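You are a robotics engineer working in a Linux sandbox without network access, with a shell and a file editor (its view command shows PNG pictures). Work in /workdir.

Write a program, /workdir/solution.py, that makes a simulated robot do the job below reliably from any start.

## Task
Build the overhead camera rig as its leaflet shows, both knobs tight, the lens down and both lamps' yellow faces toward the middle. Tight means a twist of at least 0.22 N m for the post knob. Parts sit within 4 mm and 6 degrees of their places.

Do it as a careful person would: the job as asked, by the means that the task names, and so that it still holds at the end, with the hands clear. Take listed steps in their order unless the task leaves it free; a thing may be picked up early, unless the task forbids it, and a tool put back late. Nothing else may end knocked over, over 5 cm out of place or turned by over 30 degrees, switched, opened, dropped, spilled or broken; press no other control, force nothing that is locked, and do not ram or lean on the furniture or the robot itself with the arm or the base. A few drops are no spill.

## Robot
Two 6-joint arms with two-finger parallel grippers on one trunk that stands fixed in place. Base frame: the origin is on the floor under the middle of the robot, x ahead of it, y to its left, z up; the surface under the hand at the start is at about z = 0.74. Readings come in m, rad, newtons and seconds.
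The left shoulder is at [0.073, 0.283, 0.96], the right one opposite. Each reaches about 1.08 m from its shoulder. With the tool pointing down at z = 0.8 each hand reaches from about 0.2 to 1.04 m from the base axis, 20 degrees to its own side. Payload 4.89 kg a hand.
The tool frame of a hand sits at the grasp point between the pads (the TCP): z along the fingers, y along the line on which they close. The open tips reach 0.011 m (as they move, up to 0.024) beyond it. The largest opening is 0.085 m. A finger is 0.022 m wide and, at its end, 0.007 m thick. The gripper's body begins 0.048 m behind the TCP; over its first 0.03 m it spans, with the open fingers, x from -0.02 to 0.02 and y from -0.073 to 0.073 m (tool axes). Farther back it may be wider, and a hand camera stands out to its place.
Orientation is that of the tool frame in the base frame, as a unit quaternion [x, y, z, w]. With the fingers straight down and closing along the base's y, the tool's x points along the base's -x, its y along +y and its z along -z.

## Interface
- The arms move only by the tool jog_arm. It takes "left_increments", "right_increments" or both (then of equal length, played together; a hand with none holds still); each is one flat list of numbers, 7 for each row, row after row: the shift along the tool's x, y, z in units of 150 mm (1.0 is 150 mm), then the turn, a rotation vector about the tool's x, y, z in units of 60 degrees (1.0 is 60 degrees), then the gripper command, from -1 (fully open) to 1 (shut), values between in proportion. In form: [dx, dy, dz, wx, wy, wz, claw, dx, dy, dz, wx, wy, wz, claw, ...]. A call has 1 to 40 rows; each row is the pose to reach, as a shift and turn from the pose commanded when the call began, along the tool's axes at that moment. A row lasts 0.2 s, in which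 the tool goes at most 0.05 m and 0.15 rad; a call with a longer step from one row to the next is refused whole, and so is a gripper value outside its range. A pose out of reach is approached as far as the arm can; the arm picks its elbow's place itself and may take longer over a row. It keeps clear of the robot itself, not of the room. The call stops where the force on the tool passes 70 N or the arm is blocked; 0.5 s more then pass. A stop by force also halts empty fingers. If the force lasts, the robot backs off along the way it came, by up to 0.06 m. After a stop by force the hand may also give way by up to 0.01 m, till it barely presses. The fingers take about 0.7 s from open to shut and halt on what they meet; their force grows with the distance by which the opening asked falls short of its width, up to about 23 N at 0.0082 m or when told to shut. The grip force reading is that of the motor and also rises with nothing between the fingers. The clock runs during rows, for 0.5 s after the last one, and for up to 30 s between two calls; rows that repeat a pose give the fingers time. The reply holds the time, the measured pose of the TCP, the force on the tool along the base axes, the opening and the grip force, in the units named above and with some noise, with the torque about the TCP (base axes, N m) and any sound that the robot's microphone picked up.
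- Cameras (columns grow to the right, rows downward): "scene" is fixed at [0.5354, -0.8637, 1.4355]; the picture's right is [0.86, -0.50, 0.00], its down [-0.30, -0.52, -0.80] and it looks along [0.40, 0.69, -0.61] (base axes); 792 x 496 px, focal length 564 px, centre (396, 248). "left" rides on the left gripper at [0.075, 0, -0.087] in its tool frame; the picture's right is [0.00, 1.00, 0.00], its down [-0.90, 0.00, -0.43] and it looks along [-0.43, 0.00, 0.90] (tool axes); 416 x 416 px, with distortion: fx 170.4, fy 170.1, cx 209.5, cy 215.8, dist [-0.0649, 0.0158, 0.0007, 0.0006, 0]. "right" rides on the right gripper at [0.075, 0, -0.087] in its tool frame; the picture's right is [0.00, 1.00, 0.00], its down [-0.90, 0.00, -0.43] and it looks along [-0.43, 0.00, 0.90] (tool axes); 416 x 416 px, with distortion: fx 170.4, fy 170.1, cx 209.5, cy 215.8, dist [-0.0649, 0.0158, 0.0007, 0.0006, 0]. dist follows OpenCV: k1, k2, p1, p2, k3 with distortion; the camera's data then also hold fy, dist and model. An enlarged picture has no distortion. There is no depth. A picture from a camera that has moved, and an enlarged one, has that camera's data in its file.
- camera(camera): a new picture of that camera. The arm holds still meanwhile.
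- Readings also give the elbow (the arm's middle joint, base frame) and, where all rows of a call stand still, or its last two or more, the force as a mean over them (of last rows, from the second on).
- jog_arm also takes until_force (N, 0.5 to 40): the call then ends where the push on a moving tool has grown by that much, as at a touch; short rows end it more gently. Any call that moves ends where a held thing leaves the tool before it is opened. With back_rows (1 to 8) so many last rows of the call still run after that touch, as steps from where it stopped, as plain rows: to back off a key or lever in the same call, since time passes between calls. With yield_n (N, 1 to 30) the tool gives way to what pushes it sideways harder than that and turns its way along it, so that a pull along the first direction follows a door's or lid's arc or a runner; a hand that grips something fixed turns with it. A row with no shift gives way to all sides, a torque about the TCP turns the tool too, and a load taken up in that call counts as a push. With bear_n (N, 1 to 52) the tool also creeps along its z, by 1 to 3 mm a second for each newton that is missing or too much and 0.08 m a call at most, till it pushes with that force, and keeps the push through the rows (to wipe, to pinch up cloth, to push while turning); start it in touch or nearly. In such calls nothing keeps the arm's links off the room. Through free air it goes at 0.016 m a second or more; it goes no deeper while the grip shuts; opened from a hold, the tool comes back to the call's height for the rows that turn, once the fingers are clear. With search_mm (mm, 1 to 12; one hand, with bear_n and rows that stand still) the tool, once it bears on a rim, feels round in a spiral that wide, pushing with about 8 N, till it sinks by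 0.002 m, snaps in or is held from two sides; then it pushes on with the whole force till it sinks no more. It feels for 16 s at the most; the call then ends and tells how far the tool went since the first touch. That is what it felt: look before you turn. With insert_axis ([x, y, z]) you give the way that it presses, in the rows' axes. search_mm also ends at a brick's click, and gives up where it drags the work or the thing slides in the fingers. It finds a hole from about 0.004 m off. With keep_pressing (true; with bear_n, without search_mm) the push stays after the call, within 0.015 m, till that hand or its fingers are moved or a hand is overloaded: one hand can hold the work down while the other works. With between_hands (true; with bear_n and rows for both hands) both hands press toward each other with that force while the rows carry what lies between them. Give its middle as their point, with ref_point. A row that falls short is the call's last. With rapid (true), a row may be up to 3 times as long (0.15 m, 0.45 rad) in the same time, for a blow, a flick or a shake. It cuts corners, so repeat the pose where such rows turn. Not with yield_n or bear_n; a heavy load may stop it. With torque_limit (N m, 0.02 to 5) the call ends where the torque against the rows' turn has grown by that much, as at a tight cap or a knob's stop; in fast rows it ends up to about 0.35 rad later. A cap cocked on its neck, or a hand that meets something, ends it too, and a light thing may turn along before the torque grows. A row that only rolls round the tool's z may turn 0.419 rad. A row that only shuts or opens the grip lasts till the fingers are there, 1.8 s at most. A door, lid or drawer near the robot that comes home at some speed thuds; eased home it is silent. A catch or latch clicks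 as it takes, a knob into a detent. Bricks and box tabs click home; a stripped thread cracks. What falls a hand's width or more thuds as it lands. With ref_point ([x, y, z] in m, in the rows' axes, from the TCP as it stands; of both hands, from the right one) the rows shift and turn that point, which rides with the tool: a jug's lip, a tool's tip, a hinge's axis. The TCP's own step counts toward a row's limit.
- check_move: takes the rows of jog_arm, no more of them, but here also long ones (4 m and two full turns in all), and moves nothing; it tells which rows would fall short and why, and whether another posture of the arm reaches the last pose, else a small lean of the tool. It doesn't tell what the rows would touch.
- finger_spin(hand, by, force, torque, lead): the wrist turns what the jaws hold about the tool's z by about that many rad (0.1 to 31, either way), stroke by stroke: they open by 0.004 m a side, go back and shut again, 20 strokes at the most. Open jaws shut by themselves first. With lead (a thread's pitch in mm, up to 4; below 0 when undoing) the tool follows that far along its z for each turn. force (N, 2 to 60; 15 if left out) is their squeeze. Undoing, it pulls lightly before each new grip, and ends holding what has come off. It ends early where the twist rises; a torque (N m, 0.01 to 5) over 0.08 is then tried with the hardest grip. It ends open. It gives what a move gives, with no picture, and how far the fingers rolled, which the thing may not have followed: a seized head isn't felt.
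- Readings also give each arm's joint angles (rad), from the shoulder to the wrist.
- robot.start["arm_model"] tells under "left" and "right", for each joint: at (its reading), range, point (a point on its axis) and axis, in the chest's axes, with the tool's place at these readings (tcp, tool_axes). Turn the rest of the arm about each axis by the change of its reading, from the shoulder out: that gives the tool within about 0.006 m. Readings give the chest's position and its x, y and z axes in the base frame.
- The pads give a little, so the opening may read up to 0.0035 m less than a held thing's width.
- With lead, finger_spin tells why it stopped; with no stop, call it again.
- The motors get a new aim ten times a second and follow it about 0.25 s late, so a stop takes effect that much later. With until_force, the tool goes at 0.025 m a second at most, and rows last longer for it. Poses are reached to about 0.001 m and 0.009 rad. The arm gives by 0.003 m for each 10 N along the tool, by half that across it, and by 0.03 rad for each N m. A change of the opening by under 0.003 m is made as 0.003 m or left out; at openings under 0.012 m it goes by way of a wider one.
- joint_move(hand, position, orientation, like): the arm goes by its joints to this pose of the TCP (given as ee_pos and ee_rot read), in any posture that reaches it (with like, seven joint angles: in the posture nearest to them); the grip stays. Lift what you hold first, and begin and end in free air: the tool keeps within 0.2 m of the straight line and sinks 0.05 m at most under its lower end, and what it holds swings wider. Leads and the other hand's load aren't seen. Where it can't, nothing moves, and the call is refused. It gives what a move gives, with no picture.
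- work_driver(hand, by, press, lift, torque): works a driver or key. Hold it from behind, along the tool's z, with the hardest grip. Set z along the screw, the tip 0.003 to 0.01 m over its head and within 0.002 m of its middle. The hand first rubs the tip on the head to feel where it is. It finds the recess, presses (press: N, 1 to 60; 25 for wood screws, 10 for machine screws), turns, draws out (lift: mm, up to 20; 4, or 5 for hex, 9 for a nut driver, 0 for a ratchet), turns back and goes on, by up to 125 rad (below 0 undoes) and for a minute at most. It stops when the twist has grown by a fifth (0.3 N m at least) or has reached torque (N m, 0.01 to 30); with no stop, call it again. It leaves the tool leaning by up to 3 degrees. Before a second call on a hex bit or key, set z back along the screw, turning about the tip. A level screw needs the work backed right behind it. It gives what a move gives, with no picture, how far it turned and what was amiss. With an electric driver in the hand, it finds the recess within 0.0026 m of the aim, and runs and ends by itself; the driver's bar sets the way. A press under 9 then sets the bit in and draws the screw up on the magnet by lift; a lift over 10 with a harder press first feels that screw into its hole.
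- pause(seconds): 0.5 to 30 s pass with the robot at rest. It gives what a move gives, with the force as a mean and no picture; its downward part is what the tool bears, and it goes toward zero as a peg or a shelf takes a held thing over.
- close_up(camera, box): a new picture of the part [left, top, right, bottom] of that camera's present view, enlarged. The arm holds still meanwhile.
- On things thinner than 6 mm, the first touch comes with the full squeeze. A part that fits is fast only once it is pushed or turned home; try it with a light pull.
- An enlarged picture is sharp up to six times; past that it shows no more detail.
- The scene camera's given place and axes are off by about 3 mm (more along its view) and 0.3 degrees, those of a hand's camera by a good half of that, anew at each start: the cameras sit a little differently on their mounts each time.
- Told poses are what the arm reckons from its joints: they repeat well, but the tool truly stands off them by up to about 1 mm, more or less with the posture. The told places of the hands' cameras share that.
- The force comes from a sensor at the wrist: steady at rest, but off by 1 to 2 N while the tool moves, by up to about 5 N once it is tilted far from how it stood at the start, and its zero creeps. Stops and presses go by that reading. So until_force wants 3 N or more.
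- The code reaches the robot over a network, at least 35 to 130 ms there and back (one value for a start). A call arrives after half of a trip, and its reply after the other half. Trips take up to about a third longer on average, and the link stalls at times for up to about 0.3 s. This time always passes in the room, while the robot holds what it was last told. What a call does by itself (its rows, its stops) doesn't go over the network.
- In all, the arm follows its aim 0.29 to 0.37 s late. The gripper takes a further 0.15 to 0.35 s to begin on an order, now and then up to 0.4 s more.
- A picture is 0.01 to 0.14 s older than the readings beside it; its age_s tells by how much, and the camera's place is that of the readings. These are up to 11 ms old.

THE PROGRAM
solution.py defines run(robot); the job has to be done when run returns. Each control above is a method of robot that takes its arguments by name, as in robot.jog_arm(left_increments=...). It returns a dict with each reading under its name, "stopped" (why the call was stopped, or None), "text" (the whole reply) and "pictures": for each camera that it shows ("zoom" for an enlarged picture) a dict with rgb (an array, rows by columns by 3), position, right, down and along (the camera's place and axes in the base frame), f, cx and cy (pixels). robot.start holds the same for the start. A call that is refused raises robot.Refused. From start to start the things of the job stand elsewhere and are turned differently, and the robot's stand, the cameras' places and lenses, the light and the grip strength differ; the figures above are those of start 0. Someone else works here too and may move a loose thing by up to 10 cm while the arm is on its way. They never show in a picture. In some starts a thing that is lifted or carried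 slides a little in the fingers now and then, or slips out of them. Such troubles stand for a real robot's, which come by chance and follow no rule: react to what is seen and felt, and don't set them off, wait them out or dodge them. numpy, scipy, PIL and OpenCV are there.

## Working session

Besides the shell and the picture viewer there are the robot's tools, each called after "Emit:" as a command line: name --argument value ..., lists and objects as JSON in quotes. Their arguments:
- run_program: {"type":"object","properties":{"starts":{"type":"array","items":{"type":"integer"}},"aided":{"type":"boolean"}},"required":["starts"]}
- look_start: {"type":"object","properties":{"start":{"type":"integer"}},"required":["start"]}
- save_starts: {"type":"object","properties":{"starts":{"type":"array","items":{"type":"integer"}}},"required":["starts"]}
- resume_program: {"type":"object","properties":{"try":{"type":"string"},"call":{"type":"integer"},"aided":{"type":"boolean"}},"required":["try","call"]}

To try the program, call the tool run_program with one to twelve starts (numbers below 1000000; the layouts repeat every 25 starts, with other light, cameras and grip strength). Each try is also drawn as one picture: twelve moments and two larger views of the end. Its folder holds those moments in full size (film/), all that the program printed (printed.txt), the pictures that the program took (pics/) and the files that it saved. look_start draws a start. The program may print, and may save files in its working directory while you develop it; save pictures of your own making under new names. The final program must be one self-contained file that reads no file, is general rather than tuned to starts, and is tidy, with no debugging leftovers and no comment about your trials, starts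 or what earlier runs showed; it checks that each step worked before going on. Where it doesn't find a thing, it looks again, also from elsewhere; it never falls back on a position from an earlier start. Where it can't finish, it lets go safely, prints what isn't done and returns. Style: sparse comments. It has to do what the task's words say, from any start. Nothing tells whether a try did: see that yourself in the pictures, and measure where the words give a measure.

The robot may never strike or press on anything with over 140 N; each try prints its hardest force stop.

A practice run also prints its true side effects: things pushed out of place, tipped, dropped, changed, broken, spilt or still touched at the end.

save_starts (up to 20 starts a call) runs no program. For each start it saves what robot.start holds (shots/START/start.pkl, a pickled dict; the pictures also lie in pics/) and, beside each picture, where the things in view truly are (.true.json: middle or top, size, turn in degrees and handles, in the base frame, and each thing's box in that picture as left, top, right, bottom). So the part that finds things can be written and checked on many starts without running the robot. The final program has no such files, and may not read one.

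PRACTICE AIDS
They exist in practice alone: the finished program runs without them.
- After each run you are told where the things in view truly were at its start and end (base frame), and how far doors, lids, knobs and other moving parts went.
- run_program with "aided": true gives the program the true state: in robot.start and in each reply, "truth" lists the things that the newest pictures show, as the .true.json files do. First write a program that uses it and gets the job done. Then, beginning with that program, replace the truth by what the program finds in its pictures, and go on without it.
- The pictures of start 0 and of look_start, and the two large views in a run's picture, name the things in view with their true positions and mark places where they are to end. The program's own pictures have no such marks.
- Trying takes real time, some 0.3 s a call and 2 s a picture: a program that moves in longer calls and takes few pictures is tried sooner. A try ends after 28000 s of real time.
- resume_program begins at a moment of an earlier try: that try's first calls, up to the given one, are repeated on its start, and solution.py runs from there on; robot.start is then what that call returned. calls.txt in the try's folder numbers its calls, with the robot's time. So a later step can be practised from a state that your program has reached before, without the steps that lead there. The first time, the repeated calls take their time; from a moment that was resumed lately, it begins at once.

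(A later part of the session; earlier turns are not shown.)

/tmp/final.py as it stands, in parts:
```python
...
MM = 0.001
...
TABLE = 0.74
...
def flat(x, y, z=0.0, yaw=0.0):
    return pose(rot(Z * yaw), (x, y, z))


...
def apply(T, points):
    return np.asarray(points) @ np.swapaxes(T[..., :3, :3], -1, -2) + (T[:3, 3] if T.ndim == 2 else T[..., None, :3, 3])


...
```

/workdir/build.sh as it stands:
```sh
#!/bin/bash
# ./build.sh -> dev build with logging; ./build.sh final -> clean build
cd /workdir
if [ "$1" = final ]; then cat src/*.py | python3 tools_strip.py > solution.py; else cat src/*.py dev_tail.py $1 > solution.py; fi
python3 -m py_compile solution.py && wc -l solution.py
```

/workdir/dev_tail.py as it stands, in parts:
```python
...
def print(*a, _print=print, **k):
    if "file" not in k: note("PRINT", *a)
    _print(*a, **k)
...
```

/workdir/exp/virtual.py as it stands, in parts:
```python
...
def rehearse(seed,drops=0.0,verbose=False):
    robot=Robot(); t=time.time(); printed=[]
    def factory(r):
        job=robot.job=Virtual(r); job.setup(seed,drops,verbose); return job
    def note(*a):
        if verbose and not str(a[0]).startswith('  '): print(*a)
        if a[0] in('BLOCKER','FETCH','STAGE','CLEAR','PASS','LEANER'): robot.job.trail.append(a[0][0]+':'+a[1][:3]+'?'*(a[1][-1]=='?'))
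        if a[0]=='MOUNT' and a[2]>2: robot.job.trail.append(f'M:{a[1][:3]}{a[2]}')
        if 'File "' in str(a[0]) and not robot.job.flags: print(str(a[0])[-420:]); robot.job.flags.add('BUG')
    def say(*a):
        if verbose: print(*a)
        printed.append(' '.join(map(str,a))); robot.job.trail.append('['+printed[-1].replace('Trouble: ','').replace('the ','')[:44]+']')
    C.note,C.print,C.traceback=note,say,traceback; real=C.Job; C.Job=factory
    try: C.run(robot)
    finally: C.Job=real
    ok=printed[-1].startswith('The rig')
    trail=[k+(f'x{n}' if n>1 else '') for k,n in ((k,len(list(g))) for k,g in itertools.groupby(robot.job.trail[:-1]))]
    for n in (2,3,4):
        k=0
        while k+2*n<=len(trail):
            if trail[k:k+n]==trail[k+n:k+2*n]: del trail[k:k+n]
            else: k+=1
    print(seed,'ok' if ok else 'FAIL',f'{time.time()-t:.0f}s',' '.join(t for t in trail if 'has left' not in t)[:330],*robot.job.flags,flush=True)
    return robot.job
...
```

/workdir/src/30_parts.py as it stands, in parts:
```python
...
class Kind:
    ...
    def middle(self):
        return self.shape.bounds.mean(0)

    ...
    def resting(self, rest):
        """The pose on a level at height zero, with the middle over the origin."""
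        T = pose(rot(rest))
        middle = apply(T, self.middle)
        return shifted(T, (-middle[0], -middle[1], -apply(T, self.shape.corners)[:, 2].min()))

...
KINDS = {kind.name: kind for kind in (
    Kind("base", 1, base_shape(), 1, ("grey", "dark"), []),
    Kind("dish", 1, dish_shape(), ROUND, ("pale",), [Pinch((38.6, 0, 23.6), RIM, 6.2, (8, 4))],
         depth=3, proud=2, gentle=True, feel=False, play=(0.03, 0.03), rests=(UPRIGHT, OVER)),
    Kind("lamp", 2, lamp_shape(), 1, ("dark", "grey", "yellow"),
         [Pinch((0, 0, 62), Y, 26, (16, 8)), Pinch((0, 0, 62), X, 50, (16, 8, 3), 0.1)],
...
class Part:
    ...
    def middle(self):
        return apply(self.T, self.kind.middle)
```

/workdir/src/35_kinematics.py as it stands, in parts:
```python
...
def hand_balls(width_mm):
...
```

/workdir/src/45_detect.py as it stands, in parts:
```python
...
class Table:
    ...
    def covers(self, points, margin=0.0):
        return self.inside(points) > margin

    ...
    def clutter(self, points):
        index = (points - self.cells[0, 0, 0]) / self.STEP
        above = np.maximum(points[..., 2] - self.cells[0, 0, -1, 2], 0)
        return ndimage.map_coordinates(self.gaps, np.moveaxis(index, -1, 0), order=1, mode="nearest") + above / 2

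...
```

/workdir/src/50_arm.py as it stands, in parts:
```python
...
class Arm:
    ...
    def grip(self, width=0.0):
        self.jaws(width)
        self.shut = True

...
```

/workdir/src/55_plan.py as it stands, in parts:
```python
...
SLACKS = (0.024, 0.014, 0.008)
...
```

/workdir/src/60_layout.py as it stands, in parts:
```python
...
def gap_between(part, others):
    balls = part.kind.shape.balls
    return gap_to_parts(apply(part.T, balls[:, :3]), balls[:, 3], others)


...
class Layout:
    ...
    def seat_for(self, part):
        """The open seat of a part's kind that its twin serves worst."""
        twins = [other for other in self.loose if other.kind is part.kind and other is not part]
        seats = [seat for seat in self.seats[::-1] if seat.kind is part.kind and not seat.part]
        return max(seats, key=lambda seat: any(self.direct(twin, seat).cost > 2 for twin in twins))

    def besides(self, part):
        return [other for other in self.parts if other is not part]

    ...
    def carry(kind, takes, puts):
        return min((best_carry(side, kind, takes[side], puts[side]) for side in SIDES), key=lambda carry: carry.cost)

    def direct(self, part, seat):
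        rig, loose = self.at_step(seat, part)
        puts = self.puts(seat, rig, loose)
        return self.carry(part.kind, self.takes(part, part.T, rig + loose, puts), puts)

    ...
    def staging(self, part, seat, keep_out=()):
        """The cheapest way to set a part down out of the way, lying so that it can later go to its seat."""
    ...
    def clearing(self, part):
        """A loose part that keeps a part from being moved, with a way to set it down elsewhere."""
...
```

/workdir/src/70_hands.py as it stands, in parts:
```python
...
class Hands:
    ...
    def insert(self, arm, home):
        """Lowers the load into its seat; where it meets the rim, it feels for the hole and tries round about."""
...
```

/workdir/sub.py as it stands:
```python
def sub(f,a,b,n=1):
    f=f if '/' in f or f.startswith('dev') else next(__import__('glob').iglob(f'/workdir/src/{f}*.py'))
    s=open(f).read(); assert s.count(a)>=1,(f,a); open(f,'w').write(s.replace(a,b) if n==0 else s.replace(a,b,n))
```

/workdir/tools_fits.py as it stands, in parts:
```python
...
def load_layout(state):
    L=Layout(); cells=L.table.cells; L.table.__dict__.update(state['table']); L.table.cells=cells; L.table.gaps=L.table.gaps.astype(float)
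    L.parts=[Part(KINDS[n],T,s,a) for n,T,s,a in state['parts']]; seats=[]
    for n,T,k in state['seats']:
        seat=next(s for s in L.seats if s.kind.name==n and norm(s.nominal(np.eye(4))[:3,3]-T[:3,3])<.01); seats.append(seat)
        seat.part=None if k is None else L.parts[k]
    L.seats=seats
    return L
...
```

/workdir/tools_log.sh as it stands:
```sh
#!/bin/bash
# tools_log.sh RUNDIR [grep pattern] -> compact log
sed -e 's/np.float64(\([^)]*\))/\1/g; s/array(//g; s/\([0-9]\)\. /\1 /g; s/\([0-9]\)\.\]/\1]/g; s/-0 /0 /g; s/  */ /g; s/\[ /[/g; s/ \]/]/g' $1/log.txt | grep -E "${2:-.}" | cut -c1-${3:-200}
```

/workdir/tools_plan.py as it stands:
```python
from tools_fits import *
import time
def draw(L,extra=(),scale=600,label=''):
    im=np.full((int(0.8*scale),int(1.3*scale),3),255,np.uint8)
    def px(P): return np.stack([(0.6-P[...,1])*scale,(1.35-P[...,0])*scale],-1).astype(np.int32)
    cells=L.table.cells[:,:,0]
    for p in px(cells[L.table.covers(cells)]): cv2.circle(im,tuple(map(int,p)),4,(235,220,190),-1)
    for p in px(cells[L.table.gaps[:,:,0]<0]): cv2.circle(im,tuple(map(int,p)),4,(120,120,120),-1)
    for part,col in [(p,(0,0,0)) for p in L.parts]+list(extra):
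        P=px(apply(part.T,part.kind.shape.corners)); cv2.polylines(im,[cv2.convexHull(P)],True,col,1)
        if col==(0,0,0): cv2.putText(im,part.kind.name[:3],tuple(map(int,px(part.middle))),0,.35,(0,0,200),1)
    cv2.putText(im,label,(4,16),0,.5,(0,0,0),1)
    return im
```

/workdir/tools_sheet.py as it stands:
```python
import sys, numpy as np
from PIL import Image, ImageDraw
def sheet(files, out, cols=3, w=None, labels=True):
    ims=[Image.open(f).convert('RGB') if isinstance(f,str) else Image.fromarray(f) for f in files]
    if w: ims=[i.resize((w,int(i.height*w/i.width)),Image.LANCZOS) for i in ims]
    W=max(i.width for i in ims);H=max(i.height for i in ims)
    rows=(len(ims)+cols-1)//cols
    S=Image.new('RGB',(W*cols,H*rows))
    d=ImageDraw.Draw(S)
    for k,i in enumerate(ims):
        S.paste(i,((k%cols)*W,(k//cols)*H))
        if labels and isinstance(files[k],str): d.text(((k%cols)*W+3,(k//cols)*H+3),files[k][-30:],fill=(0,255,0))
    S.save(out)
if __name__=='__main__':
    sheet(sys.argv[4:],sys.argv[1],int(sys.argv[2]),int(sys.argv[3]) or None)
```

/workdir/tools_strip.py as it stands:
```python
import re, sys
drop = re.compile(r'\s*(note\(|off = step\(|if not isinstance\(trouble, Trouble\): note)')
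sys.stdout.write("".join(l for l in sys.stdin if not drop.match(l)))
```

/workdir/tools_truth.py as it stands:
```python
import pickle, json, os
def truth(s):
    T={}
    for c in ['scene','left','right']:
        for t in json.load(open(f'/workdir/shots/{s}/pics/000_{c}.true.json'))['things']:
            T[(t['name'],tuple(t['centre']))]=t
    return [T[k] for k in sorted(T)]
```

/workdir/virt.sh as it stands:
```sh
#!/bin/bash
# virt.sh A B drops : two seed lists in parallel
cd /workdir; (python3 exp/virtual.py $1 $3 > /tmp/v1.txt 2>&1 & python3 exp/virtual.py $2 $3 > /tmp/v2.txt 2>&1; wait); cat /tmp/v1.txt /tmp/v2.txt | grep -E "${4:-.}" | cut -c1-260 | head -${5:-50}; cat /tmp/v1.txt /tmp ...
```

View /tmp/o.png

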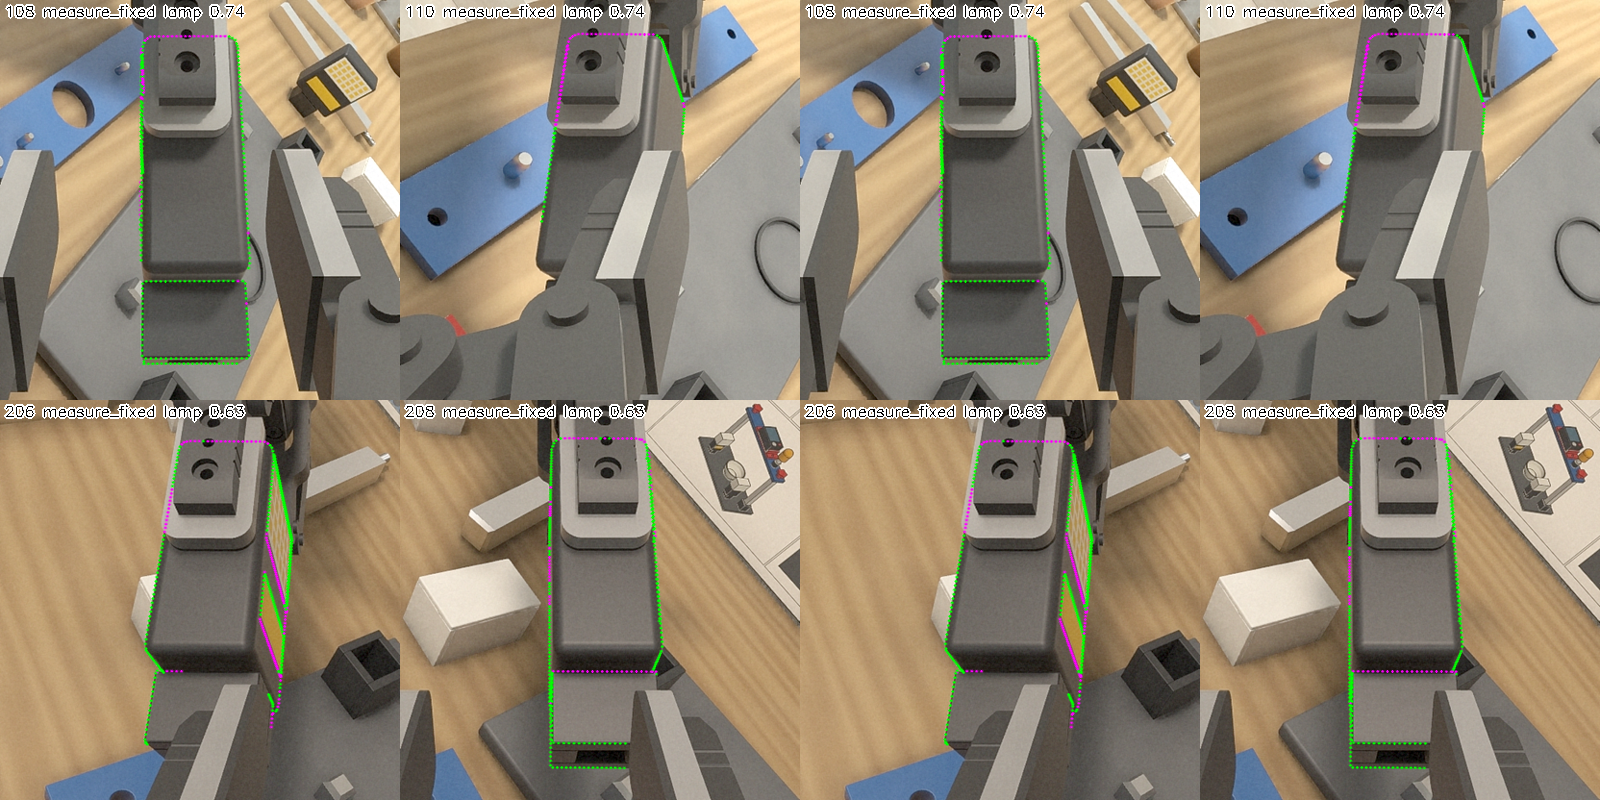

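```bash
cd /workdir && python3 - <<'E'
from sub import sub
sub('55','''    for moving, width, still, other in ((A, width_a, B, width_b), (B, width_b, A, width_a)):
        one, two = hand_balls(round((width + SLACKS[1]) / MM)), hand_balls(round(other / MM))''','''    for moving, width, still, other in ((A, width_a, B, width_b), (A, width_a + SLACKS[1], B, width_b),
                                        (B, width_b + SLACKS[1], A, width_a)):
        one, two = hand_balls(round(width / MM)), hand_balls(round(other / MM))''')
E
cat > exp/rests.py <<'E'
"""for each kind and rest: can it be brought to its seat, at random places of a real mid-job state"""
import sys; sys.path.insert(0,'/workdir')
from tools_plan import *
import dev_common as C, time
from tools_fits import load_run
rng=np.random.default_rng(int(sys.argv[1])); N=int(sys.argv[2])
states=[]
for s in (1,2,3,6,7,9,11):
    states+=list(pickle.load(open(f'/workdir/runs/031_start{s}/fits.pkl','rb'))['states'].values())
def fits(L,part,others,room):
    P=apply(part.T,part.kind.shape.corners)
    return gap_between(part,others)>room and L.table.covers(P,5*MM).all() and L.table.clutter(P).min()>room
for name in sys.argv[3].split(','):
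    kind=KINDS[name]; idx=list(KINDS).index(name)
    good=[st for st in states if len(st['parts'])==15 and all((k is not None)==(list(KINDS).index(n)<idx) for n,T,k in st['seats'])]
    for r,rest in enumerate(kind.rests):
        out=''; t=time.time()
        for n in range(N):
            L=load_layout(good[rng.integers(len(good))]); part=next(p for p in L.loose if p.kind is kind); home=part.middle.copy()
            while True:
                part.T=flat(*(home[:2]+rng.normal(0,.05,2)),TABLE,rng.uniform(0,7))@kind.resting(rest)
                if fits(L,part,L.besides(part),0.002): break
            word=''
            for _ in range(4):
                seat=L.seat_for(part); carry=L.direct(part,seat)
                if carry.cost<3: word+='.'; break
                moved,st=part,L.staging(part,seat)
                if not st.carries: moved,st=L.clearing(part)
                if not st.carries: word+='X' if not np.isfinite(carry.cost) else 'm'; break
                word+='c' if moved is not part else 'P' if len(st.carries)==2 else 's'; moved.T=st.place
            else: word+='X'
            out+=' '+word
        print(name,r,out,f'{time.time()-t:.0f}s',flush=True)
E
(python3 exp/rests.py 1 8 lamp,hood,post,bar > /tmp/r1.txt 2>&1 & python3 exp/rests.py 1 8 knob,cradle,camera,microphone,windscreen > /tmp/r2.txt 2>&1; wait); cat /tmp/r1.txt /tmp/r2.txt | cut -c1-150 | head -50
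```

```text
lamp 0  . . . . . . s. . 5s
lamp 1  . s. P. . P. . . s. 13s
lamp 2  . . P. . X X P. s. 13s
lamp 3  P. . s. P. s. s. X . 16s
lamp 4  . cP. s. s. s. X s. . 20s
lamp 5  P. P. P. P. P. P. P. P. 29s
hood 0  . . . . . . . . 5s
hood 1  X . c. . . X . cs. 19s
hood 2  . P. . . P. . . P. 12s
hood 3  P. P. P. P. P. P. P. P. 28s
post 0  . . . . . . s. . 20s
bar 0  . . . . . . . . 2s
bar 1  P. P. sP. P. P. P. P. P. 23s
knob 0  . . s. . . . . s. 5s
knob 1  s. s. s. . . s. s. . 5s
knob 2  P. P. P. P. P. P. P. P. 16s
cradle 0  . . . . . . . . 4s
cradle 1  P. P. P. P. P. P. P. P. 28s
camera 0  . . . . . . . . 1s
camera 1  . s. . . s. . . . 2s
camera 2  . . . . . . . . 1s
camera 3  P. s. s. s. s. s. s. s. 10s
camera 4  . . . s. . . . . 1s
camera 5  s. s. s. s. s. s. ss. s. 36s
camera 6  P. P. P. P. P. s. s. X 14s
camera 7  P. P. X s. P. P. P. X 13s
microphone 0  . . . . . . . . 22s
microphone 1  . . . . . s. . . 31s
windscreen 0  . . . . . . . . 8s
windscreen 1  . . . . . . . . 7s
```

```bash
cd /workdir
./virt.sh 0,1,2,3,4,5,6,7, 8,9,10,11,22,23,24, 0 && ./build.sh
```

```text
0 ok 40s B:barx2 C:cra B:bar F:knox2
1 ok 32s F:knox2 F:pos
2 ok 34s B:bar F:kno S:pos
3 ok 30s F:knox2
4 ok 34s B:bar F:cra F:kno F:pos
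5 ok 31s S:kno
6 ok 31s F:kno
7 ok 31s F:cra F:kno F:pos
8 ok 28s F:kno
9 ok 36s B:bar F:knox2
10 ok 39s B:barx2 C:lam B:bar F:cra F:kno
11 ok 44s B:bar F:kno
22 ok 28s S:kno
23 ok 32s B:bar F:kno
24 ok 30s F:knox2
15 ok 0 failed
2531 solution.py
```

Emit:
run_program --starts '[12,13,14,15,16,17,18,19,20,21]'

```text
start 12: the program ran to its end; ended at 1463 s after 760 calls; force stops 0; side effects: none; picture: runs/032_start12/film.png
truly, at the start (base frame, m): rig base middle [0.891, -0.183, 0.76], turned -98.0 degrees; prop dish middle [1.072, -0.476, 0.756], turned 5.0 degrees; cross bar middle [0.709, -0.182, 0.754], turned -89.0 degrees; square post middle [0.794, 0.235, 0.75], turned -96.0 degrees; camera cradle middle [0.799, -0.476, 0.75], turned -116.0 degrees; pocket camera middle [1.123, -0.351, 0.766], turned 86.0 degrees; diffuser hood middle [0.947, 0.074, 0.756], turned 0.0 degrees; microphone middle [0.669, -0.555, 0.773], turned 33.0 degrees; video lamp middle [0.728, 0.11, 0.781], turned -158.0 degrees; microphone windscreen middle [0.849, -0.602, 0.761], turned 10.0 degrees; diffuser hood middle [0.79, 0.329, 0.756], turned -69.0 degrees; square post middle [0.804, 0.182, 0.75], turned -88.0 degrees; video lamp middle [0.823, 0.12, 0.781], turned 128.0 degrees; post knob middle [0.662, -0.463, 0.75], turned -87.0 degrees; post knob middle [0.965, -0.551, 0.75], turned 1.0 degrees; chili relish pot middle [0.677, 0.41, 0.758], turned -90.0 degrees
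truly, at the end (base frame, m): rig base middle [0.766, -0.16, 0.76], turned -96.0 degrees; prop dish middle [0.786, -0.162, 0.768], turned 44.0 degrees; cross bar middle [0.786, -0.163, 0.936], turned -96.0 degrees; square post middle [0.77, -0.311, 0.848], turned -98.0 degrees; camera cradle middle [0.786, -0.164, 0.942], turned -96.0 degrees; pocket camera middle [1.123, -0.351, 0.766], turned 86.0 degrees; diffuser hood middle [0.72, -0.262, 0.82], turned -6.0 degrees; microphone middle [0.669, -0.555, 0.773], turned 33.0 degrees; video lamp middle [0.72, -0.261, 0.793], turned 174.0 degrees; microphone windscreen middle [0.849, -0.602, 0.761], turned 10.0 degrees; diffuser hood middle [0.742, -0.052, 0.82], turned -6.0 degrees; square post middle [0.801, -0.013, 0.848], turned -98.0 degrees; video lamp middle [0.742, -0.052, 0.793], turned -6.0 degrees; post knob middle [0.77, -0.311, 0.942], turned -59.0 degrees; post knob middle [0.801, -0.013, 0.942], turned -55.0 degrees; artichoke fritter middle [0.677, 0.58, 0.758], turned -73.0 degrees
Trouble: the camera cannot be taken as it lies
Trouble: the camera cannot be taken as it lies
Trouble: the camera cannot be taken as it lies
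Trouble: the camera cannot be taken as it lies
Trouble: the camera cannot be taken as it lies
Trouble: the camera cannot be taken as it lies
Not done: camera, microphone, windscreen

start 13: the program ran to its end; ended at 2021 s after 910 calls; force stops 0; side effects: none; picture: runs/032_start13/film.png
truly, at the start (base frame, m): rig base middle [0.846, -0.156, 0.76], turned -86.0 degrees; prop dish middle [1.003, -0.393, 0.756], turned -122.0 degrees; cross bar middle [0.714, -0.144, 0.754], turned -89.0 degrees; square post middle [0.871, 0.241, 0.75], turned -74.0 degrees; camera cradle middle [0.778, -0.489, 0.75], turned -168.0 degrees; pocket camera middle [0.704, -0.38, 0.766], turned -7.0 degrees; diffuser hood middle [0.97, 0.085, 0.756], turned 46.0 degrees; microphone middle [0.689, -0.596, 0.773], turned -21.0 degrees; video lamp middle [0.637, -0.094, 0.781], turned 17.0 degrees; microphone windscreen middle [0.94, -0.576, 0.761], turned 92.0 degrees; diffuser hood middle [0.756, 0.078, 0.756], turned -88.0 degrees; square post middle [0.713, 0.172, 0.75], turned -92.0 degrees; video lamp middle [0.659, 0.079, 0.781], turned -84.0 degrees; post knob middle [0.903, -0.517, 0.75], turned 6.0 degrees; post knob middle [0.828, -0.597, 0.75], turned -128.0 degrees; chili relish pot middle [0.677, 0.41, 0.758], turned -90.0 degrees
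truly, at the end (base frame, m): rig base middle [0.793, -0.151, 0.76], turned -84.0 degrees; prop dish middle [0.813, -0.149, 0.768], turned -71.0 degrees; cross bar middle [0.813, -0.15, 0.936], turned -83.0 degrees; square post middle [0.829, -0.298, 0.848], turned -86.0 degrees; camera cradle middle [0.813, -0.15, 0.942], turned -83.0 degrees; pocket camera middle [0.814, -0.15, 0.944], turned -83.0 degrees; diffuser hood middle [0.747, -0.05, 0.82], turned 7.0 degrees; microphone middle [0.824, -0.249, 0.965], turned 16.0 degrees; video lamp middle [0.747, -0.05, 0.793], turned 7.0 degrees; microphone windscreen middle [0.824, -0.249, 0.993], turned 112.0 degrees; diffuser hood middle [0.769, -0.258, 0.82], turned -174.0 degrees; square post middle [0.796, 0.001, 0.848], turned -86.0 degrees; video lamp middle [0.769, -0.259, 0.793], turned -174.0 degrees; post knob middle [0.829, -0.298, 0.942], turned -46.0 degrees; post knob middle [0.796, 0.001, 0.942], turned -120.0 degrees; artichoke fritter middle [0.677, 0.58, 0.758], turned -73.0 degrees
Trouble: the bar has left the fingers
Trouble: the base's way does not come clear
Trouble: the camera has left the fingers
The rig is built.

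start 14: the program ran to its end; ended at 2018 s after 978 calls; force stops 0; side effects: none; picture: runs/032_start14/film.png
truly, at the start (base frame, m): rig base middle [0.957, -0.114, 0.76], turned 177.0 degrees; prop dish middle [0.891, -0.3, 0.756], turned -110.0 degrees; cross bar middle [0.707, -0.025, 0.754], turned -90.0 degrees; square post middle [0.835, 0.386, 0.75], turned -75.0 degrees; camera cradle middle [0.782, -0.327, 0.75], turned -82.0 degrees; pocket camera middle [0.682, -0.268, 0.766], turned -89.0 degrees; diffuser hood middle [0.82, 0.172, 0.756], turned -101.0 degrees; microphone middle [0.616, -0.29, 0.773], turned 168.0 degrees; video lamp middle [0.934, 0.205, 0.781], turned 169.0 degrees; microphone windscreen middle [0.665, -0.455, 0.761], turned 28.0 degrees; diffuser hood middle [0.8, 0.044, 0.756], turned 169.0 degrees; square post middle [0.775, 0.296, 0.75], turned -100.0 degrees; video lamp middle [0.747, 0.223, 0.781], turned -94.0 degrees; post knob middle [0.885, -0.411, 0.75], turned -175.0 degrees; post knob middle [0.679, -0.364, 0.75], turned 103.0 degrees; chili relish pot middle [0.677, 0.56, 0.758], turned -90.0 degrees
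truly, at the end (base frame, m): rig base middle [0.872, -0.042, 0.76], turned 97.0 degrees; prop dish middle [0.852, -0.044, 0.768], turned -89.0 degrees; cross bar middle [0.853, -0.043, 0.936], turned 97.0 degrees; square post middle [0.835, 0.105, 0.848], turned -86.0 degrees; camera cradle middle [0.853, -0.043, 0.942], turned -83.0 degrees; pocket camera middle [0.853, -0.044, 0.944], turned 97.0 degrees; diffuser hood middle [0.919, -0.142, 0.82], turned -174.0 degrees; microphone middle [0.842, 0.056, 0.965], turned -170.0 degrees; video lamp middle [0.894, 0.067, 0.793], turned 7.0 degrees; microphone windscreen middle [0.842, 0.056, 0.993], turned 62.0 degrees; diffuser hood middle [0.895, 0.067, 0.82], turned -173.0 degrees; square post middle [0.869, -0.193, 0.848], turned -86.0 degrees; video lamp middle [0.919, -0.142, 0.793], turned -174.0 degrees; post knob middle [0.835, 0.105, 0.942], turned -153.0 degrees; post knob middle [0.869, -0.193, 0.942], turned 134.0 degrees; chili relish pot middle [0.677, 0.56, 0.758], turned -90.0 degrees
Trouble: the base is not where it was
Trouble: the lamp has left the fingers
Trouble: the post did not meet its seat
The rig is built.

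start 15: the program ran to its end; ended at 1370 s after 611 calls; force stops 0; side effects: none; picture: runs/032_start15/film.png
truly, at the start (base frame, m): rig base middle [0.839, -0.091, 0.76], turned -92.0 degrees; prop dish middle [1.015, -0.137, 0.756], turned -32.0 degrees; cross bar middle [0.704, 0.007, 0.754], turned -83.0 degrees; square post middle [0.769, 0.336, 0.75], turned -90.0 degrees; camera cradle middle [0.666, -0.254, 0.75], turned -72.0 degrees; pocket camera middle [0.964, -0.353, 0.766], turned -96.0 degrees; diffuser hood middle [0.862, 0.163, 0.756], turned -17.0 degrees; microphone middle [1.062, -0.394, 0.773], turned -112.0 degrees; video lamp middle [0.783, 0.154, 0.781], turned 77.0 degrees; microphone windscreen middle [0.651, -0.406, 0.761], turned -112.0 degrees; diffuser hood middle [0.643, 0.244, 0.756], turned 91.0 degrees; square post middle [0.812, 0.281, 0.75], turned -85.0 degrees; video lamp middle [0.894, 0.231, 0.781], turned -5.0 degrees; post knob middle [0.822, -0.406, 0.75], turned 90.0 degrees; post knob middle [0.818, -0.488, 0.75], turned 77.0 degrees; chili relish pot middle [0.677, 0.51, 0.758], turned -90.0 degrees
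truly, at the end (base frame, m): rig base middle [0.837, -0.063, 0.76], turned -84.0 degrees; prop dish middle [0.858, -0.061, 0.768], turned 48.0 degrees; cross bar middle [0.858, -0.062, 0.936], turned -84.0 degrees; square post middle [0.872, -0.211, 0.848], turned -177.0 degrees; camera cradle middle [0.859, -0.062, 0.942], turned 96.0 degrees; pocket camera middle [0.859, -0.062, 0.944], turned -84.0 degrees; diffuser hood middle [0.793, 0.038, 0.82], turned 6.0 degrees; microphone middle [0.869, -0.161, 0.965], turned -106.0 degrees; video lamp middle [0.813, -0.171, 0.793], turned -174.0 degrees; microphone windscreen middle [0.87, -0.161, 0.993], turned -89.0 degrees; diffuser hood middle [0.813, -0.171, 0.82], turned 6.0 degrees; square post middle [0.842, 0.088, 0.848], turned -86.0 degrees; video lamp middle [0.792, 0.038, 0.793], turned 6.0 degrees; post knob middle [0.842, 0.088, 0.942], turned 104.0 degrees; post knob middle [0.872, -0.211, 0.942], turned 34.0 degrees; artichoke fritter middle [0.677, 0.61, 0.758], turned -114.0 degrees
The rig is built.

start 16: the program ran to its end; ended at 1569 s after 723 calls; force stops 0; side effects: none; picture: runs/032_start16/film.png
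truly, at the start (base frame, m): rig base middle [0.871, -0.028, 0.76], turned -90.0 degrees; prop dish middle [0.939, -0.31, 0.756], turned -16.0 degrees; cross bar middle [0.741, -0.006, 0.754], turned -90.0 degrees; square post middle [0.926, 0.423, 0.75], turned -114.0 degrees; camera cradle middle [0.716, -0.427, 0.75], turned -113.0 degrees; pocket camera middle [0.787, -0.286, 0.766], turned 141.0 degrees; diffuser hood middle [0.753, 0.254, 0.756], turned 160.0 degrees; microphone middle [0.673, -0.152, 0.773], turned 149.0 degrees; video lamp middle [0.735, 0.431, 0.781], turned -58.0 degrees; microphone windscreen middle [0.944, -0.459, 0.761], turned 121.0 degrees; diffuser hood middle [0.843, 0.23, 0.756], turned -163.0 degrees; square post middle [0.798, 0.326, 0.75], turned -89.0 degrees; video lamp middle [0.951, 0.332, 0.781], turned -143.0 degrees; post knob middle [1.015, -0.166, 0.75], turned 41.0 degrees; post knob middle [0.872, -0.422, 0.75], turned 171.0 degrees; chili relish pot middle [0.727, 0.56, 0.758], turned -90.0 degrees
truly, at the end (base frame, m): rig base middle [0.823, -0.03, 0.76], turned -90.0 degrees; prop dish middle [0.842, -0.03, 0.768], turned 14.0 degrees; cross bar middle [0.843, -0.03, 0.936], turned -90.0 degrees; square post middle [0.842, -0.18, 0.848], turned -92.0 degrees; camera cradle middle [0.843, -0.03, 0.942], turned -90.0 degrees; pocket camera middle [0.843, -0.031, 0.944], turned -90.0 degrees; diffuser hood middle [0.788, -0.136, 0.82], turned 180.0 degrees; microphone middle [0.843, -0.13, 0.965], turned 150.0 degrees; video lamp middle [0.789, 0.075, 0.793], turned 0.0 degrees; microphone windscreen middle [0.843, -0.13, 0.993], turned 152.0 degrees; diffuser hood middle [0.789, 0.075, 0.82], turned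 180.0 degrees; square post middle [0.844, 0.12, 0.848], turned -92.0 degrees; video lamp middle [0.788, -0.135, 0.793], turned 180.0 degrees; post knob middle [0.844, 0.12, 0.942], turned 99.0 degrees; post knob middle [0.842, -0.18, 0.942], turned 171.0 degrees; chili relish pot middle [0.727, 0.56, 0.758], turned -90.0 degrees
Trouble: the knob is not where it was
The rig is built.

start 17: the program ran to its end; ended at 1861 s after 959 calls; force stops 0; side effects: none; picture: runs/032_start17/film.png
truly, at the start (base frame, m): rig base middle [0.846, -0.026, 0.76], turned -88.0 degrees; prop dish middle [1.05, -0.308, 0.756], turned -19.0 degrees; cross bar middle [0.719, -0.062, 0.754], turned -90.0 degrees; square post middle [0.73, 0.384, 0.75], turned -101.0 degrees; camera cradle middle [1.006, -0.084, 0.75], turned 81.0 degrees; pocket camera middle [0.645, -0.321, 0.766], turned -111.0 degrees; diffuser hood middle [0.885, 0.37, 0.756], turned 46.0 degrees; microphone middle [0.909, -0.277, 0.773], turned 80.0 degrees; video lamp middle [0.723, 0.212, 0.781], turned -25.0 degrees; microphone windscreen middle [0.631, -0.053, 0.761], turned -118.0 degrees; diffuser hood middle [0.886, 0.221, 0.756], turned 19.0 degrees; square post middle [0.801, 0.3, 0.75], turned -83.0 degrees; video lamp middle [0.98, 0.202, 0.781], turned 109.0 degrees; post knob middle [0.824, -0.259, 0.75], turned -81.0 degrees; post knob middle [0.744, -0.371, 0.75], turned -74.0 degrees; chili relish pot middle [0.677, 0.56, 0.758], turned -90.0 degrees
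truly, at the end (base frame, m): rig base middle [0.831, -0.038, 0.76], turned -84.0 degrees; prop dish middle [0.852, -0.035, 0.768], turned 62.0 degrees; cross bar middle [0.852, -0.036, 0.936], turned -84.0 degrees; square post middle [0.866, -0.185, 0.848], turned -87.0 degrees; camera cradle middle [0.852, -0.036, 0.942], turned -84.0 degrees; pocket camera middle [0.852, -0.036, 0.966], turned 96.0 degrees; diffuser hood middle [0.787, 0.063, 0.82], turned 6.0 degrees; microphone middle [0.863, -0.136, 0.965], turned 55.0 degrees; video lamp middle [0.786, 0.064, 0.793], turned 6.0 degrees; microphone windscreen middle [0.863, -0.136, 0.993], turned -129.0 degrees; diffuser hood middle [0.807, -0.146, 0.82], turned 6.0 degrees; square post middle [0.836, 0.114, 0.848], turned -87.0 degrees; video lamp middle [0.807, -0.146, 0.793], turned -174.0 degrees; post knob middle [0.836, 0.114, 0.942], turned 170.0 degrees; post knob middle [0.866, -0.185, 0.942], turned -39.0 degrees; chili relish pot middle [0.677, 0.56, 0.758], turned -90.0 degrees
Trouble: the bar is not where it was
Trouble: the camera is not where it was
Trouble: the camera cannot be taken as it lies
Trouble: the fingers did not get the camera
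Trouble: the fingers did not get the camera
The rig is built.

start 18: the program ran to its end; ended at 1641 s after 735 calls; force stops 0; side effects: none; picture: runs/032_start18/film.png
truly, at the start (base frame, m): rig base middle [0.859, -0.167, 0.76], turned -97.0 degrees; prop dish middle [0.82, -0.442, 0.756], turned 173.0 degrees; cross bar middle [0.715, -0.193, 0.754], turned -92.0 degrees; square post middle [0.76, 0.27, 0.75], turned -75.0 degrees; camera cradle middle [0.733, -0.559, 0.75], turned -7.0 degrees; pocket camera middle [0.694, -0.44, 0.766], turned 64.0 degrees; diffuser hood middle [0.829, 0.053, 0.756], turned -23.0 degrees; microphone middle [0.685, -0.643, 0.773], turned -15.0 degrees; video lamp middle [0.875, 0.176, 0.781], turned 97.0 degrees; microphone windscreen middle [0.633, -0.23, 0.761], turned 133.0 degrees; diffuser hood middle [0.682, 0.06, 0.756], turned 82.0 degrees; square post middle [0.845, 0.107, 0.75], turned -90.0 degrees; video lamp middle [0.643, -0.16, 0.781], turned -47.0 degrees; post knob middle [0.916, -0.451, 0.75], turned -177.0 degrees; post knob middle [1.009, -0.275, 0.75], turned 156.0 degrees; chili relish pot middle [0.677, 0.41, 0.758], turned -90.0 degrees
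truly, at the end (base frame, m): rig base middle [0.776, -0.16, 0.76], turned -96.0 degrees; prop dish middle [0.797, -0.162, 0.768], turned -163.0 degrees; cross bar middle [0.796, -0.163, 0.936], turned -96.0 degrees; square post middle [0.78, -0.312, 0.848], turned -98.0 degrees; camera cradle middle [0.796, -0.163, 0.942], turned 85.0 degrees; pocket camera middle [0.796, -0.163, 0.944], turned -96.0 degrees; diffuser hood middle [0.752, -0.052, 0.82], turned -5.0 degrees; microphone middle [0.786, -0.262, 0.965], turned 25.0 degrees; video lamp middle [0.752, -0.052, 0.793], turned -6.0 degrees; microphone windscreen middle [0.786, -0.262, 0.993], turned 142.0 degrees; diffuser hood middle [0.729, -0.26, 0.82], turned -6.0 degrees; square post middle [0.811, -0.013, 0.848], turned -98.0 degrees; video lamp middle [0.73, -0.261, 0.793], turned 174.0 degrees; post knob middle [0.811, -0.013, 0.942], turned 156.0 degrees; post knob middle [0.78, -0.312, 0.942], turned 158.0 degrees; artichoke fritter middle [0.677, 0.58, 0.758], turned -73.0 degrees
Trouble: the knob is not where it was
The rig is built.

start 19: the program ran to its end; ended at 1819 s after 824 calls; force stops 0; side effects: none; picture: runs/032_start19/film.png
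truly, at the start (base frame, m): rig base middle [0.854, -0.075, 0.76], turned -87.0 degrees; prop dish middle [1.104, -0.243, 0.756], turned 66.0 degrees; cross bar middle [0.72, -0.083, 0.754], turned -87.0 degrees; square post middle [0.822, 0.34, 0.75], turned -99.0 degrees; camera cradle middle [0.787, -0.35, 0.75], turned -90.0 degrees; pocket camera middle [0.668, -0.344, 0.766], turned 15.0 degrees; diffuser hood middle [0.818, 0.412, 0.756], turned 167.0 degrees; microphone middle [0.8, -0.48, 0.773], turned -46.0 degrees; video lamp middle [0.641, 0.002, 0.781], turned 112.0 degrees; microphone windscreen middle [0.959, -0.422, 0.761], turned -42.0 degrees; diffuser hood middle [0.735, 0.141, 0.756], turned 95.0 degrees; square post middle [0.8, 0.238, 0.75], turned -76.0 degrees; video lamp middle [0.664, 0.19, 0.781], turned -128.0 degrees; post knob middle [0.737, -0.478, 0.75], turned -139.0 degrees; post knob middle [0.953, -0.299, 0.75], turned -150.0 degrees; chili relish pot middle [0.677, 0.51, 0.758], turned -90.0 degrees
truly, at the end (base frame, m): rig base middle [0.822, -0.08, 0.76], turned -84.0 degrees; prop dish middle [0.842, -0.077, 0.768], turned 42.0 degrees; cross bar middle [0.842, -0.078, 0.936], turned -84.0 degrees; square post middle [0.857, -0.227, 0.848], turned -176.0 degrees; camera cradle middle [0.842, -0.078, 0.942], turned 96.0 degrees; pocket camera middle [0.842, -0.078, 0.944], turned -84.0 degrees; diffuser hood middle [0.775, 0.021, 0.82], turned -174.0 degrees; microphone middle [0.853, -0.177, 0.965], turned -24.0 degrees; video lamp middle [0.776, 0.021, 0.793], turned 6.0 degrees; microphone windscreen middle [0.853, -0.177, 0.993], turned -25.0 degrees; diffuser hood middle [0.798, -0.188, 0.82], turned 6.0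 degrees; square post middle [0.826, 0.072, 0.848], turned -86.0 degrees; video lamp middle [0.798, -0.188, 0.793], turned -174.0 degrees; post knob middle [0.857, -0.227, 0.942], turned 171.0 degrees; post knob middle [0.826, 0.072, 0.942], turned -115.0 degrees; artichoke fritter middle [0.677, 0.61, 0.758], turned -114.0 degrees
Trouble: the bar has left the fingers
The rig is built.

start 20: the program ran to its end; ended at 1478 s after 664 calls; force stops 0; side effects: none; picture: runs/032_start20/film.png
truly, at the start (base frame, m): rig base middle [0.839, -0.078, 0.76], turned -89.0 degrees; prop dish middle [0.837, -0.493, 0.756], turned -39.0 degrees; cross bar middle [0.707, -0.152, 0.754], turned -86.0 degrees; square post middle [0.876, 0.357, 0.75], turned -87.0 degrees; camera cradle middle [1.013, -0.15, 0.75], turned 53.0 degrees; pocket camera middle [0.838, -0.36, 0.766], turned 114.0 degrees; diffuser hood middle [0.963, 0.229, 0.756], turned 64.0 degrees; microphone middle [0.65, -0.355, 0.773], turned 89.0 degrees; video lamp middle [0.699, 0.136, 0.781], turned 175.0 degrees; microphone windscreen middle [0.964, -0.38, 0.761], turned 21.0 degrees; diffuser hood middle [0.881, 0.154, 0.756], turned 140.0 degrees; square post middle [0.812, 0.278, 0.75], turned -106.0 degrees; video lamp middle [0.652, 0.298, 0.781], turned -25.0 degrees; post knob middle [0.719, -0.371, 0.75], turned 59.0 degrees; post knob middle [0.995, -0.282, 0.75], turned -35.0 degrees; chili relish pot middle [0.677, 0.51, 0.758], turned -90.0 degrees
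truly, at the end (base frame, m): rig base middle [0.829, -0.078, 0.76], turned -85.0 degrees; prop dish middle [0.85, -0.076, 0.768], turned -4.0 degrees; cross bar middle [0.85, -0.076, 0.936], turned -84.0 degrees; square post middle [0.863, -0.226, 0.848], turned -177.0 degrees; camera cradle middle [0.849, -0.075, 0.942], turned 96.0 degrees; pocket camera middle [0.849, -0.076, 0.944], turned -84.0 degrees; diffuser hood middle [0.804, -0.185, 0.82], turned 5.0 degrees; microphone middle [0.859, -0.175, 0.965], turned 95.0 degrees; video lamp middle [0.804, -0.186, 0.793], turned -175.0 degrees; microphone windscreen middle [0.859, -0.175, 0.993], turned 26.0 degrees; diffuser hood middle [0.785, 0.022, 0.82], turned -175.0 degrees; square post middle [0.835, 0.073, 0.848], turned -87.0 degrees; video lamp middle [0.785, 0.023, 0.793], turned 5.0 degrees; post knob middle [0.863, -0.226, 0.942], turned 29.0 degrees; post knob middle [0.835, 0.073, 0.942], turned -40.0 degrees; artichoke fritter middle [0.677, 0.61, 0.758], turned -114.0 degrees
The rig is built.

start 21: the program ran to its end; ended at 1391 s after 630 calls; force stops 0; side effects: none; picture: runs/032_start21/film.png
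truly, at the start (base frame, m): rig base middle [0.859, -0.046, 0.76], turned -93.0 degrees; prop dish middle [1.049, -0.143, 0.756], turned -35.0 degrees; cross bar middle [0.716, -0.083, 0.754], turned -92.0 degrees; square post middle [0.758, 0.326, 0.75], turned -93.0 degrees; camera cradle middle [0.83, -0.33, 0.75], turned -72.0 degrees; pocket camera middle [0.685, -0.311, 0.766], turned -11.0 degrees; diffuser hood middle [0.874, 0.384, 0.756], turned 176.0 degrees; microphone middle [1.065, -0.398, 0.773], turned 132.0 degrees; video lamp middle [0.685, 0.131, 0.781], turned -53.0 degrees; microphone windscreen middle [0.919, -0.491, 0.761], turned -26.0 degrees; diffuser hood middle [0.799, 0.192, 0.756], turned 11.0 degrees; square post middle [0.812, 0.272, 0.75], turned -88.0 degrees; video lamp middle [0.704, 0.224, 0.781], turned -9.0 degrees; post knob middle [0.951, -0.314, 0.75], turned -148.0 degrees; post knob middle [0.67, -0.492, 0.75], turned -63.0 degrees; chili relish pot middle [0.677, 0.51, 0.758], turned -90.0 degrees
truly, at the end (base frame, m): rig base middle [0.825, -0.05, 0.76], turned -91.0 degrees; prop dish middle [0.845, -0.05, 0.768], turned -5.0 degrees; cross bar middle [0.845, -0.05, 0.936], turned -90.0 degrees; square post middle [0.843, -0.2, 0.848], turned -93.0 degrees; camera cradle middle [0.845, -0.05, 0.942], turned -90.0 degrees; pocket camera middle [0.845, -0.049, 0.944], turned -90.0 degrees; diffuser hood middle [0.79, 0.055, 0.82], turned 180.0 degrees; microphone middle [0.844, -0.151, 0.965], turned 147.0 degrees; video lamp middle [0.789, -0.155, 0.793], turned 179.0 degrees; microphone windscreen middle [0.844, -0.15, 0.993], turned 5.0 degrees; diffuser hood middle [0.788, -0.155, 0.82], turned -1.0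 degrees; square post middle [0.846, 0.1, 0.848], turned -93.0 degrees; video lamp middle [0.791, 0.056, 0.793], turned 0.0 degrees; post knob middle [0.846, 0.1, 0.942], turned 167.0 degrees; post knob middle [0.843, -0.2, 0.942], turned -51.0 degrees; artichoke fritter middle [0.677, 0.61, 0.758], turned -114.0 degrees
The rig is built.
```

```bash
cd /workdir && cp -r src versions/src_032
./tools_log.sh runs/032_start17 . 190 | sed -n '/MOUNT camera/,/MOUNT microphone/p' | head -90
```

```text
[578] MOUNT camera 0.41 -1 lean [20, 20] t 1297.6
[584] fixed cradle 0.65 750 [2 1.1 -0.3 -0.7 7.9 1.1] [0 0.1 0.1]
[588] loose camera [0.03, 0.03] [-6.5 6.1 0.3 0 0 261]
[588] PRINT Trouble: the camera is not where it was
[634] base seen 0.59 [-0.9 0 0.2 0 0 -3.2]
[634] rough [('camera', 0.34, [620.3, -330 , 789.2]), [0.4, 0.3, -0.9]))]
[654] found [('camera', 0.34, [620.4, -330.3, 788.4]), [0.3, 0.4, -0.9]))]
[654] STAGE camera inf
[654] CLEAR camera
[654] PRINT Trouble: the camera cannot be taken as it lies
[700] base seen 0.65 [-0.6 -0.2 -0.4 0 0 -1.7]
[700] STAGE camera 2.0356
[706] loose camera [0.38, 0.09] [0.9 0.7 0.4 -2.4 -11.7 -5.3]
[708] last 0.56 370
[712] grip right 0.0655 0.056 [0.3 0 0.3 -1.7 -1 0.8]
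[712] PRINT Trouble: the fingers did not get the camera
[761] base seen 0.61 [-0.4 -0.2 -0.3 0 0 -1]
[761] STAGE camera 2.0527
[767] loose camera [0.39, 0.08] [0.5 -0.4 0.4 13.1 8.1 1.8]
[769] last 0.56 371
[773] grip right 0.0644 0.056 [0 0.5 0.2 -4.4 -1 -3.5]
[773] PRINT Trouble: the fingers did not get the camera
[822] base seen 0.61 [-0.9 0 -0.1 0 0 -3]
[822] STAGE camera 2.9885
[828] loose camera [0.32, 0.02] [-0.9 -1.4 -0.1 -2.9 9.3 5.8]
[830] last 0.56 371
[834] grip right 0.056 0.056 [0.1 -0.3 0.1 -0.9 -2.9 1]
[836] load [0.51, 0.6, 0.61] [0 0.1 0.1 -0.1 0.3 0] 0.056
[839] load [0.53, 0.62, 0.62] [0.1 0 0 -0.2 0.1 0.1] 0.056
[841] load [0.53, 0.59, 0.59] [0.1 0 0 -0.2 0.1 0.1] 0.056
[842] set down -0.0001 [-1.6 -0.3 1.4]
[849] loose camera [0.35, 0.08] [0.1 -0.2 -0.2 0 0 3.8]
[849] MOUNT camera 1.14 1 lean [50, 40] t 1673.9
[856] fixed cradle 0.7 788 [1.4 -0.8 0.1 -6.3 3.1 -0.3] [0.1 0.1 0.1]
[860] loose camera [0.2, 0.12] [1.7 0 0.1 0 0 8.9]
[862] last 0.48 485
[869] grip left 0.056 0.056 [0 0.2 -0.5 3.1 0.7 -2.2]
[873] wide 0.33 300 True [-2.3 0 -0.2 6.8 -80.7 -1.6]
[873] load SUNK [0.31, 0.38, 0.38] [-0.1 0 -0.4 5.7 1.3 -2.1] 0.056
[877] wide 0.33 307 True [0.4 0.1 5.3 -2 -157.3 2.9]
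[877] load [0.37, 0.37, 0.37] [0 0 0 0 0 -0.1] 0.056
[881] wide 0.32 302 True [0.2 0 4 4 -133.5 -1.5]
[881] load [0.37, 0.37, 0.37] [0 0 0 0 0 -0.1] 0.056
[887] probe [0 0] [0.4 -0.5 30.5 -7.6 -2.1 4.9] -> -0.5 True
[894] fixed camera 0.45 951 [0 -0.1 -0.4 4.5 -3 3.5] [0.1 0.1 0.2]
[894] VERIFY camera 0.45 [0 -0.1 -0.4] 0.4
[894] MOUNT microphone 0.06 -1 lean [10, 10] t 1746.8
```

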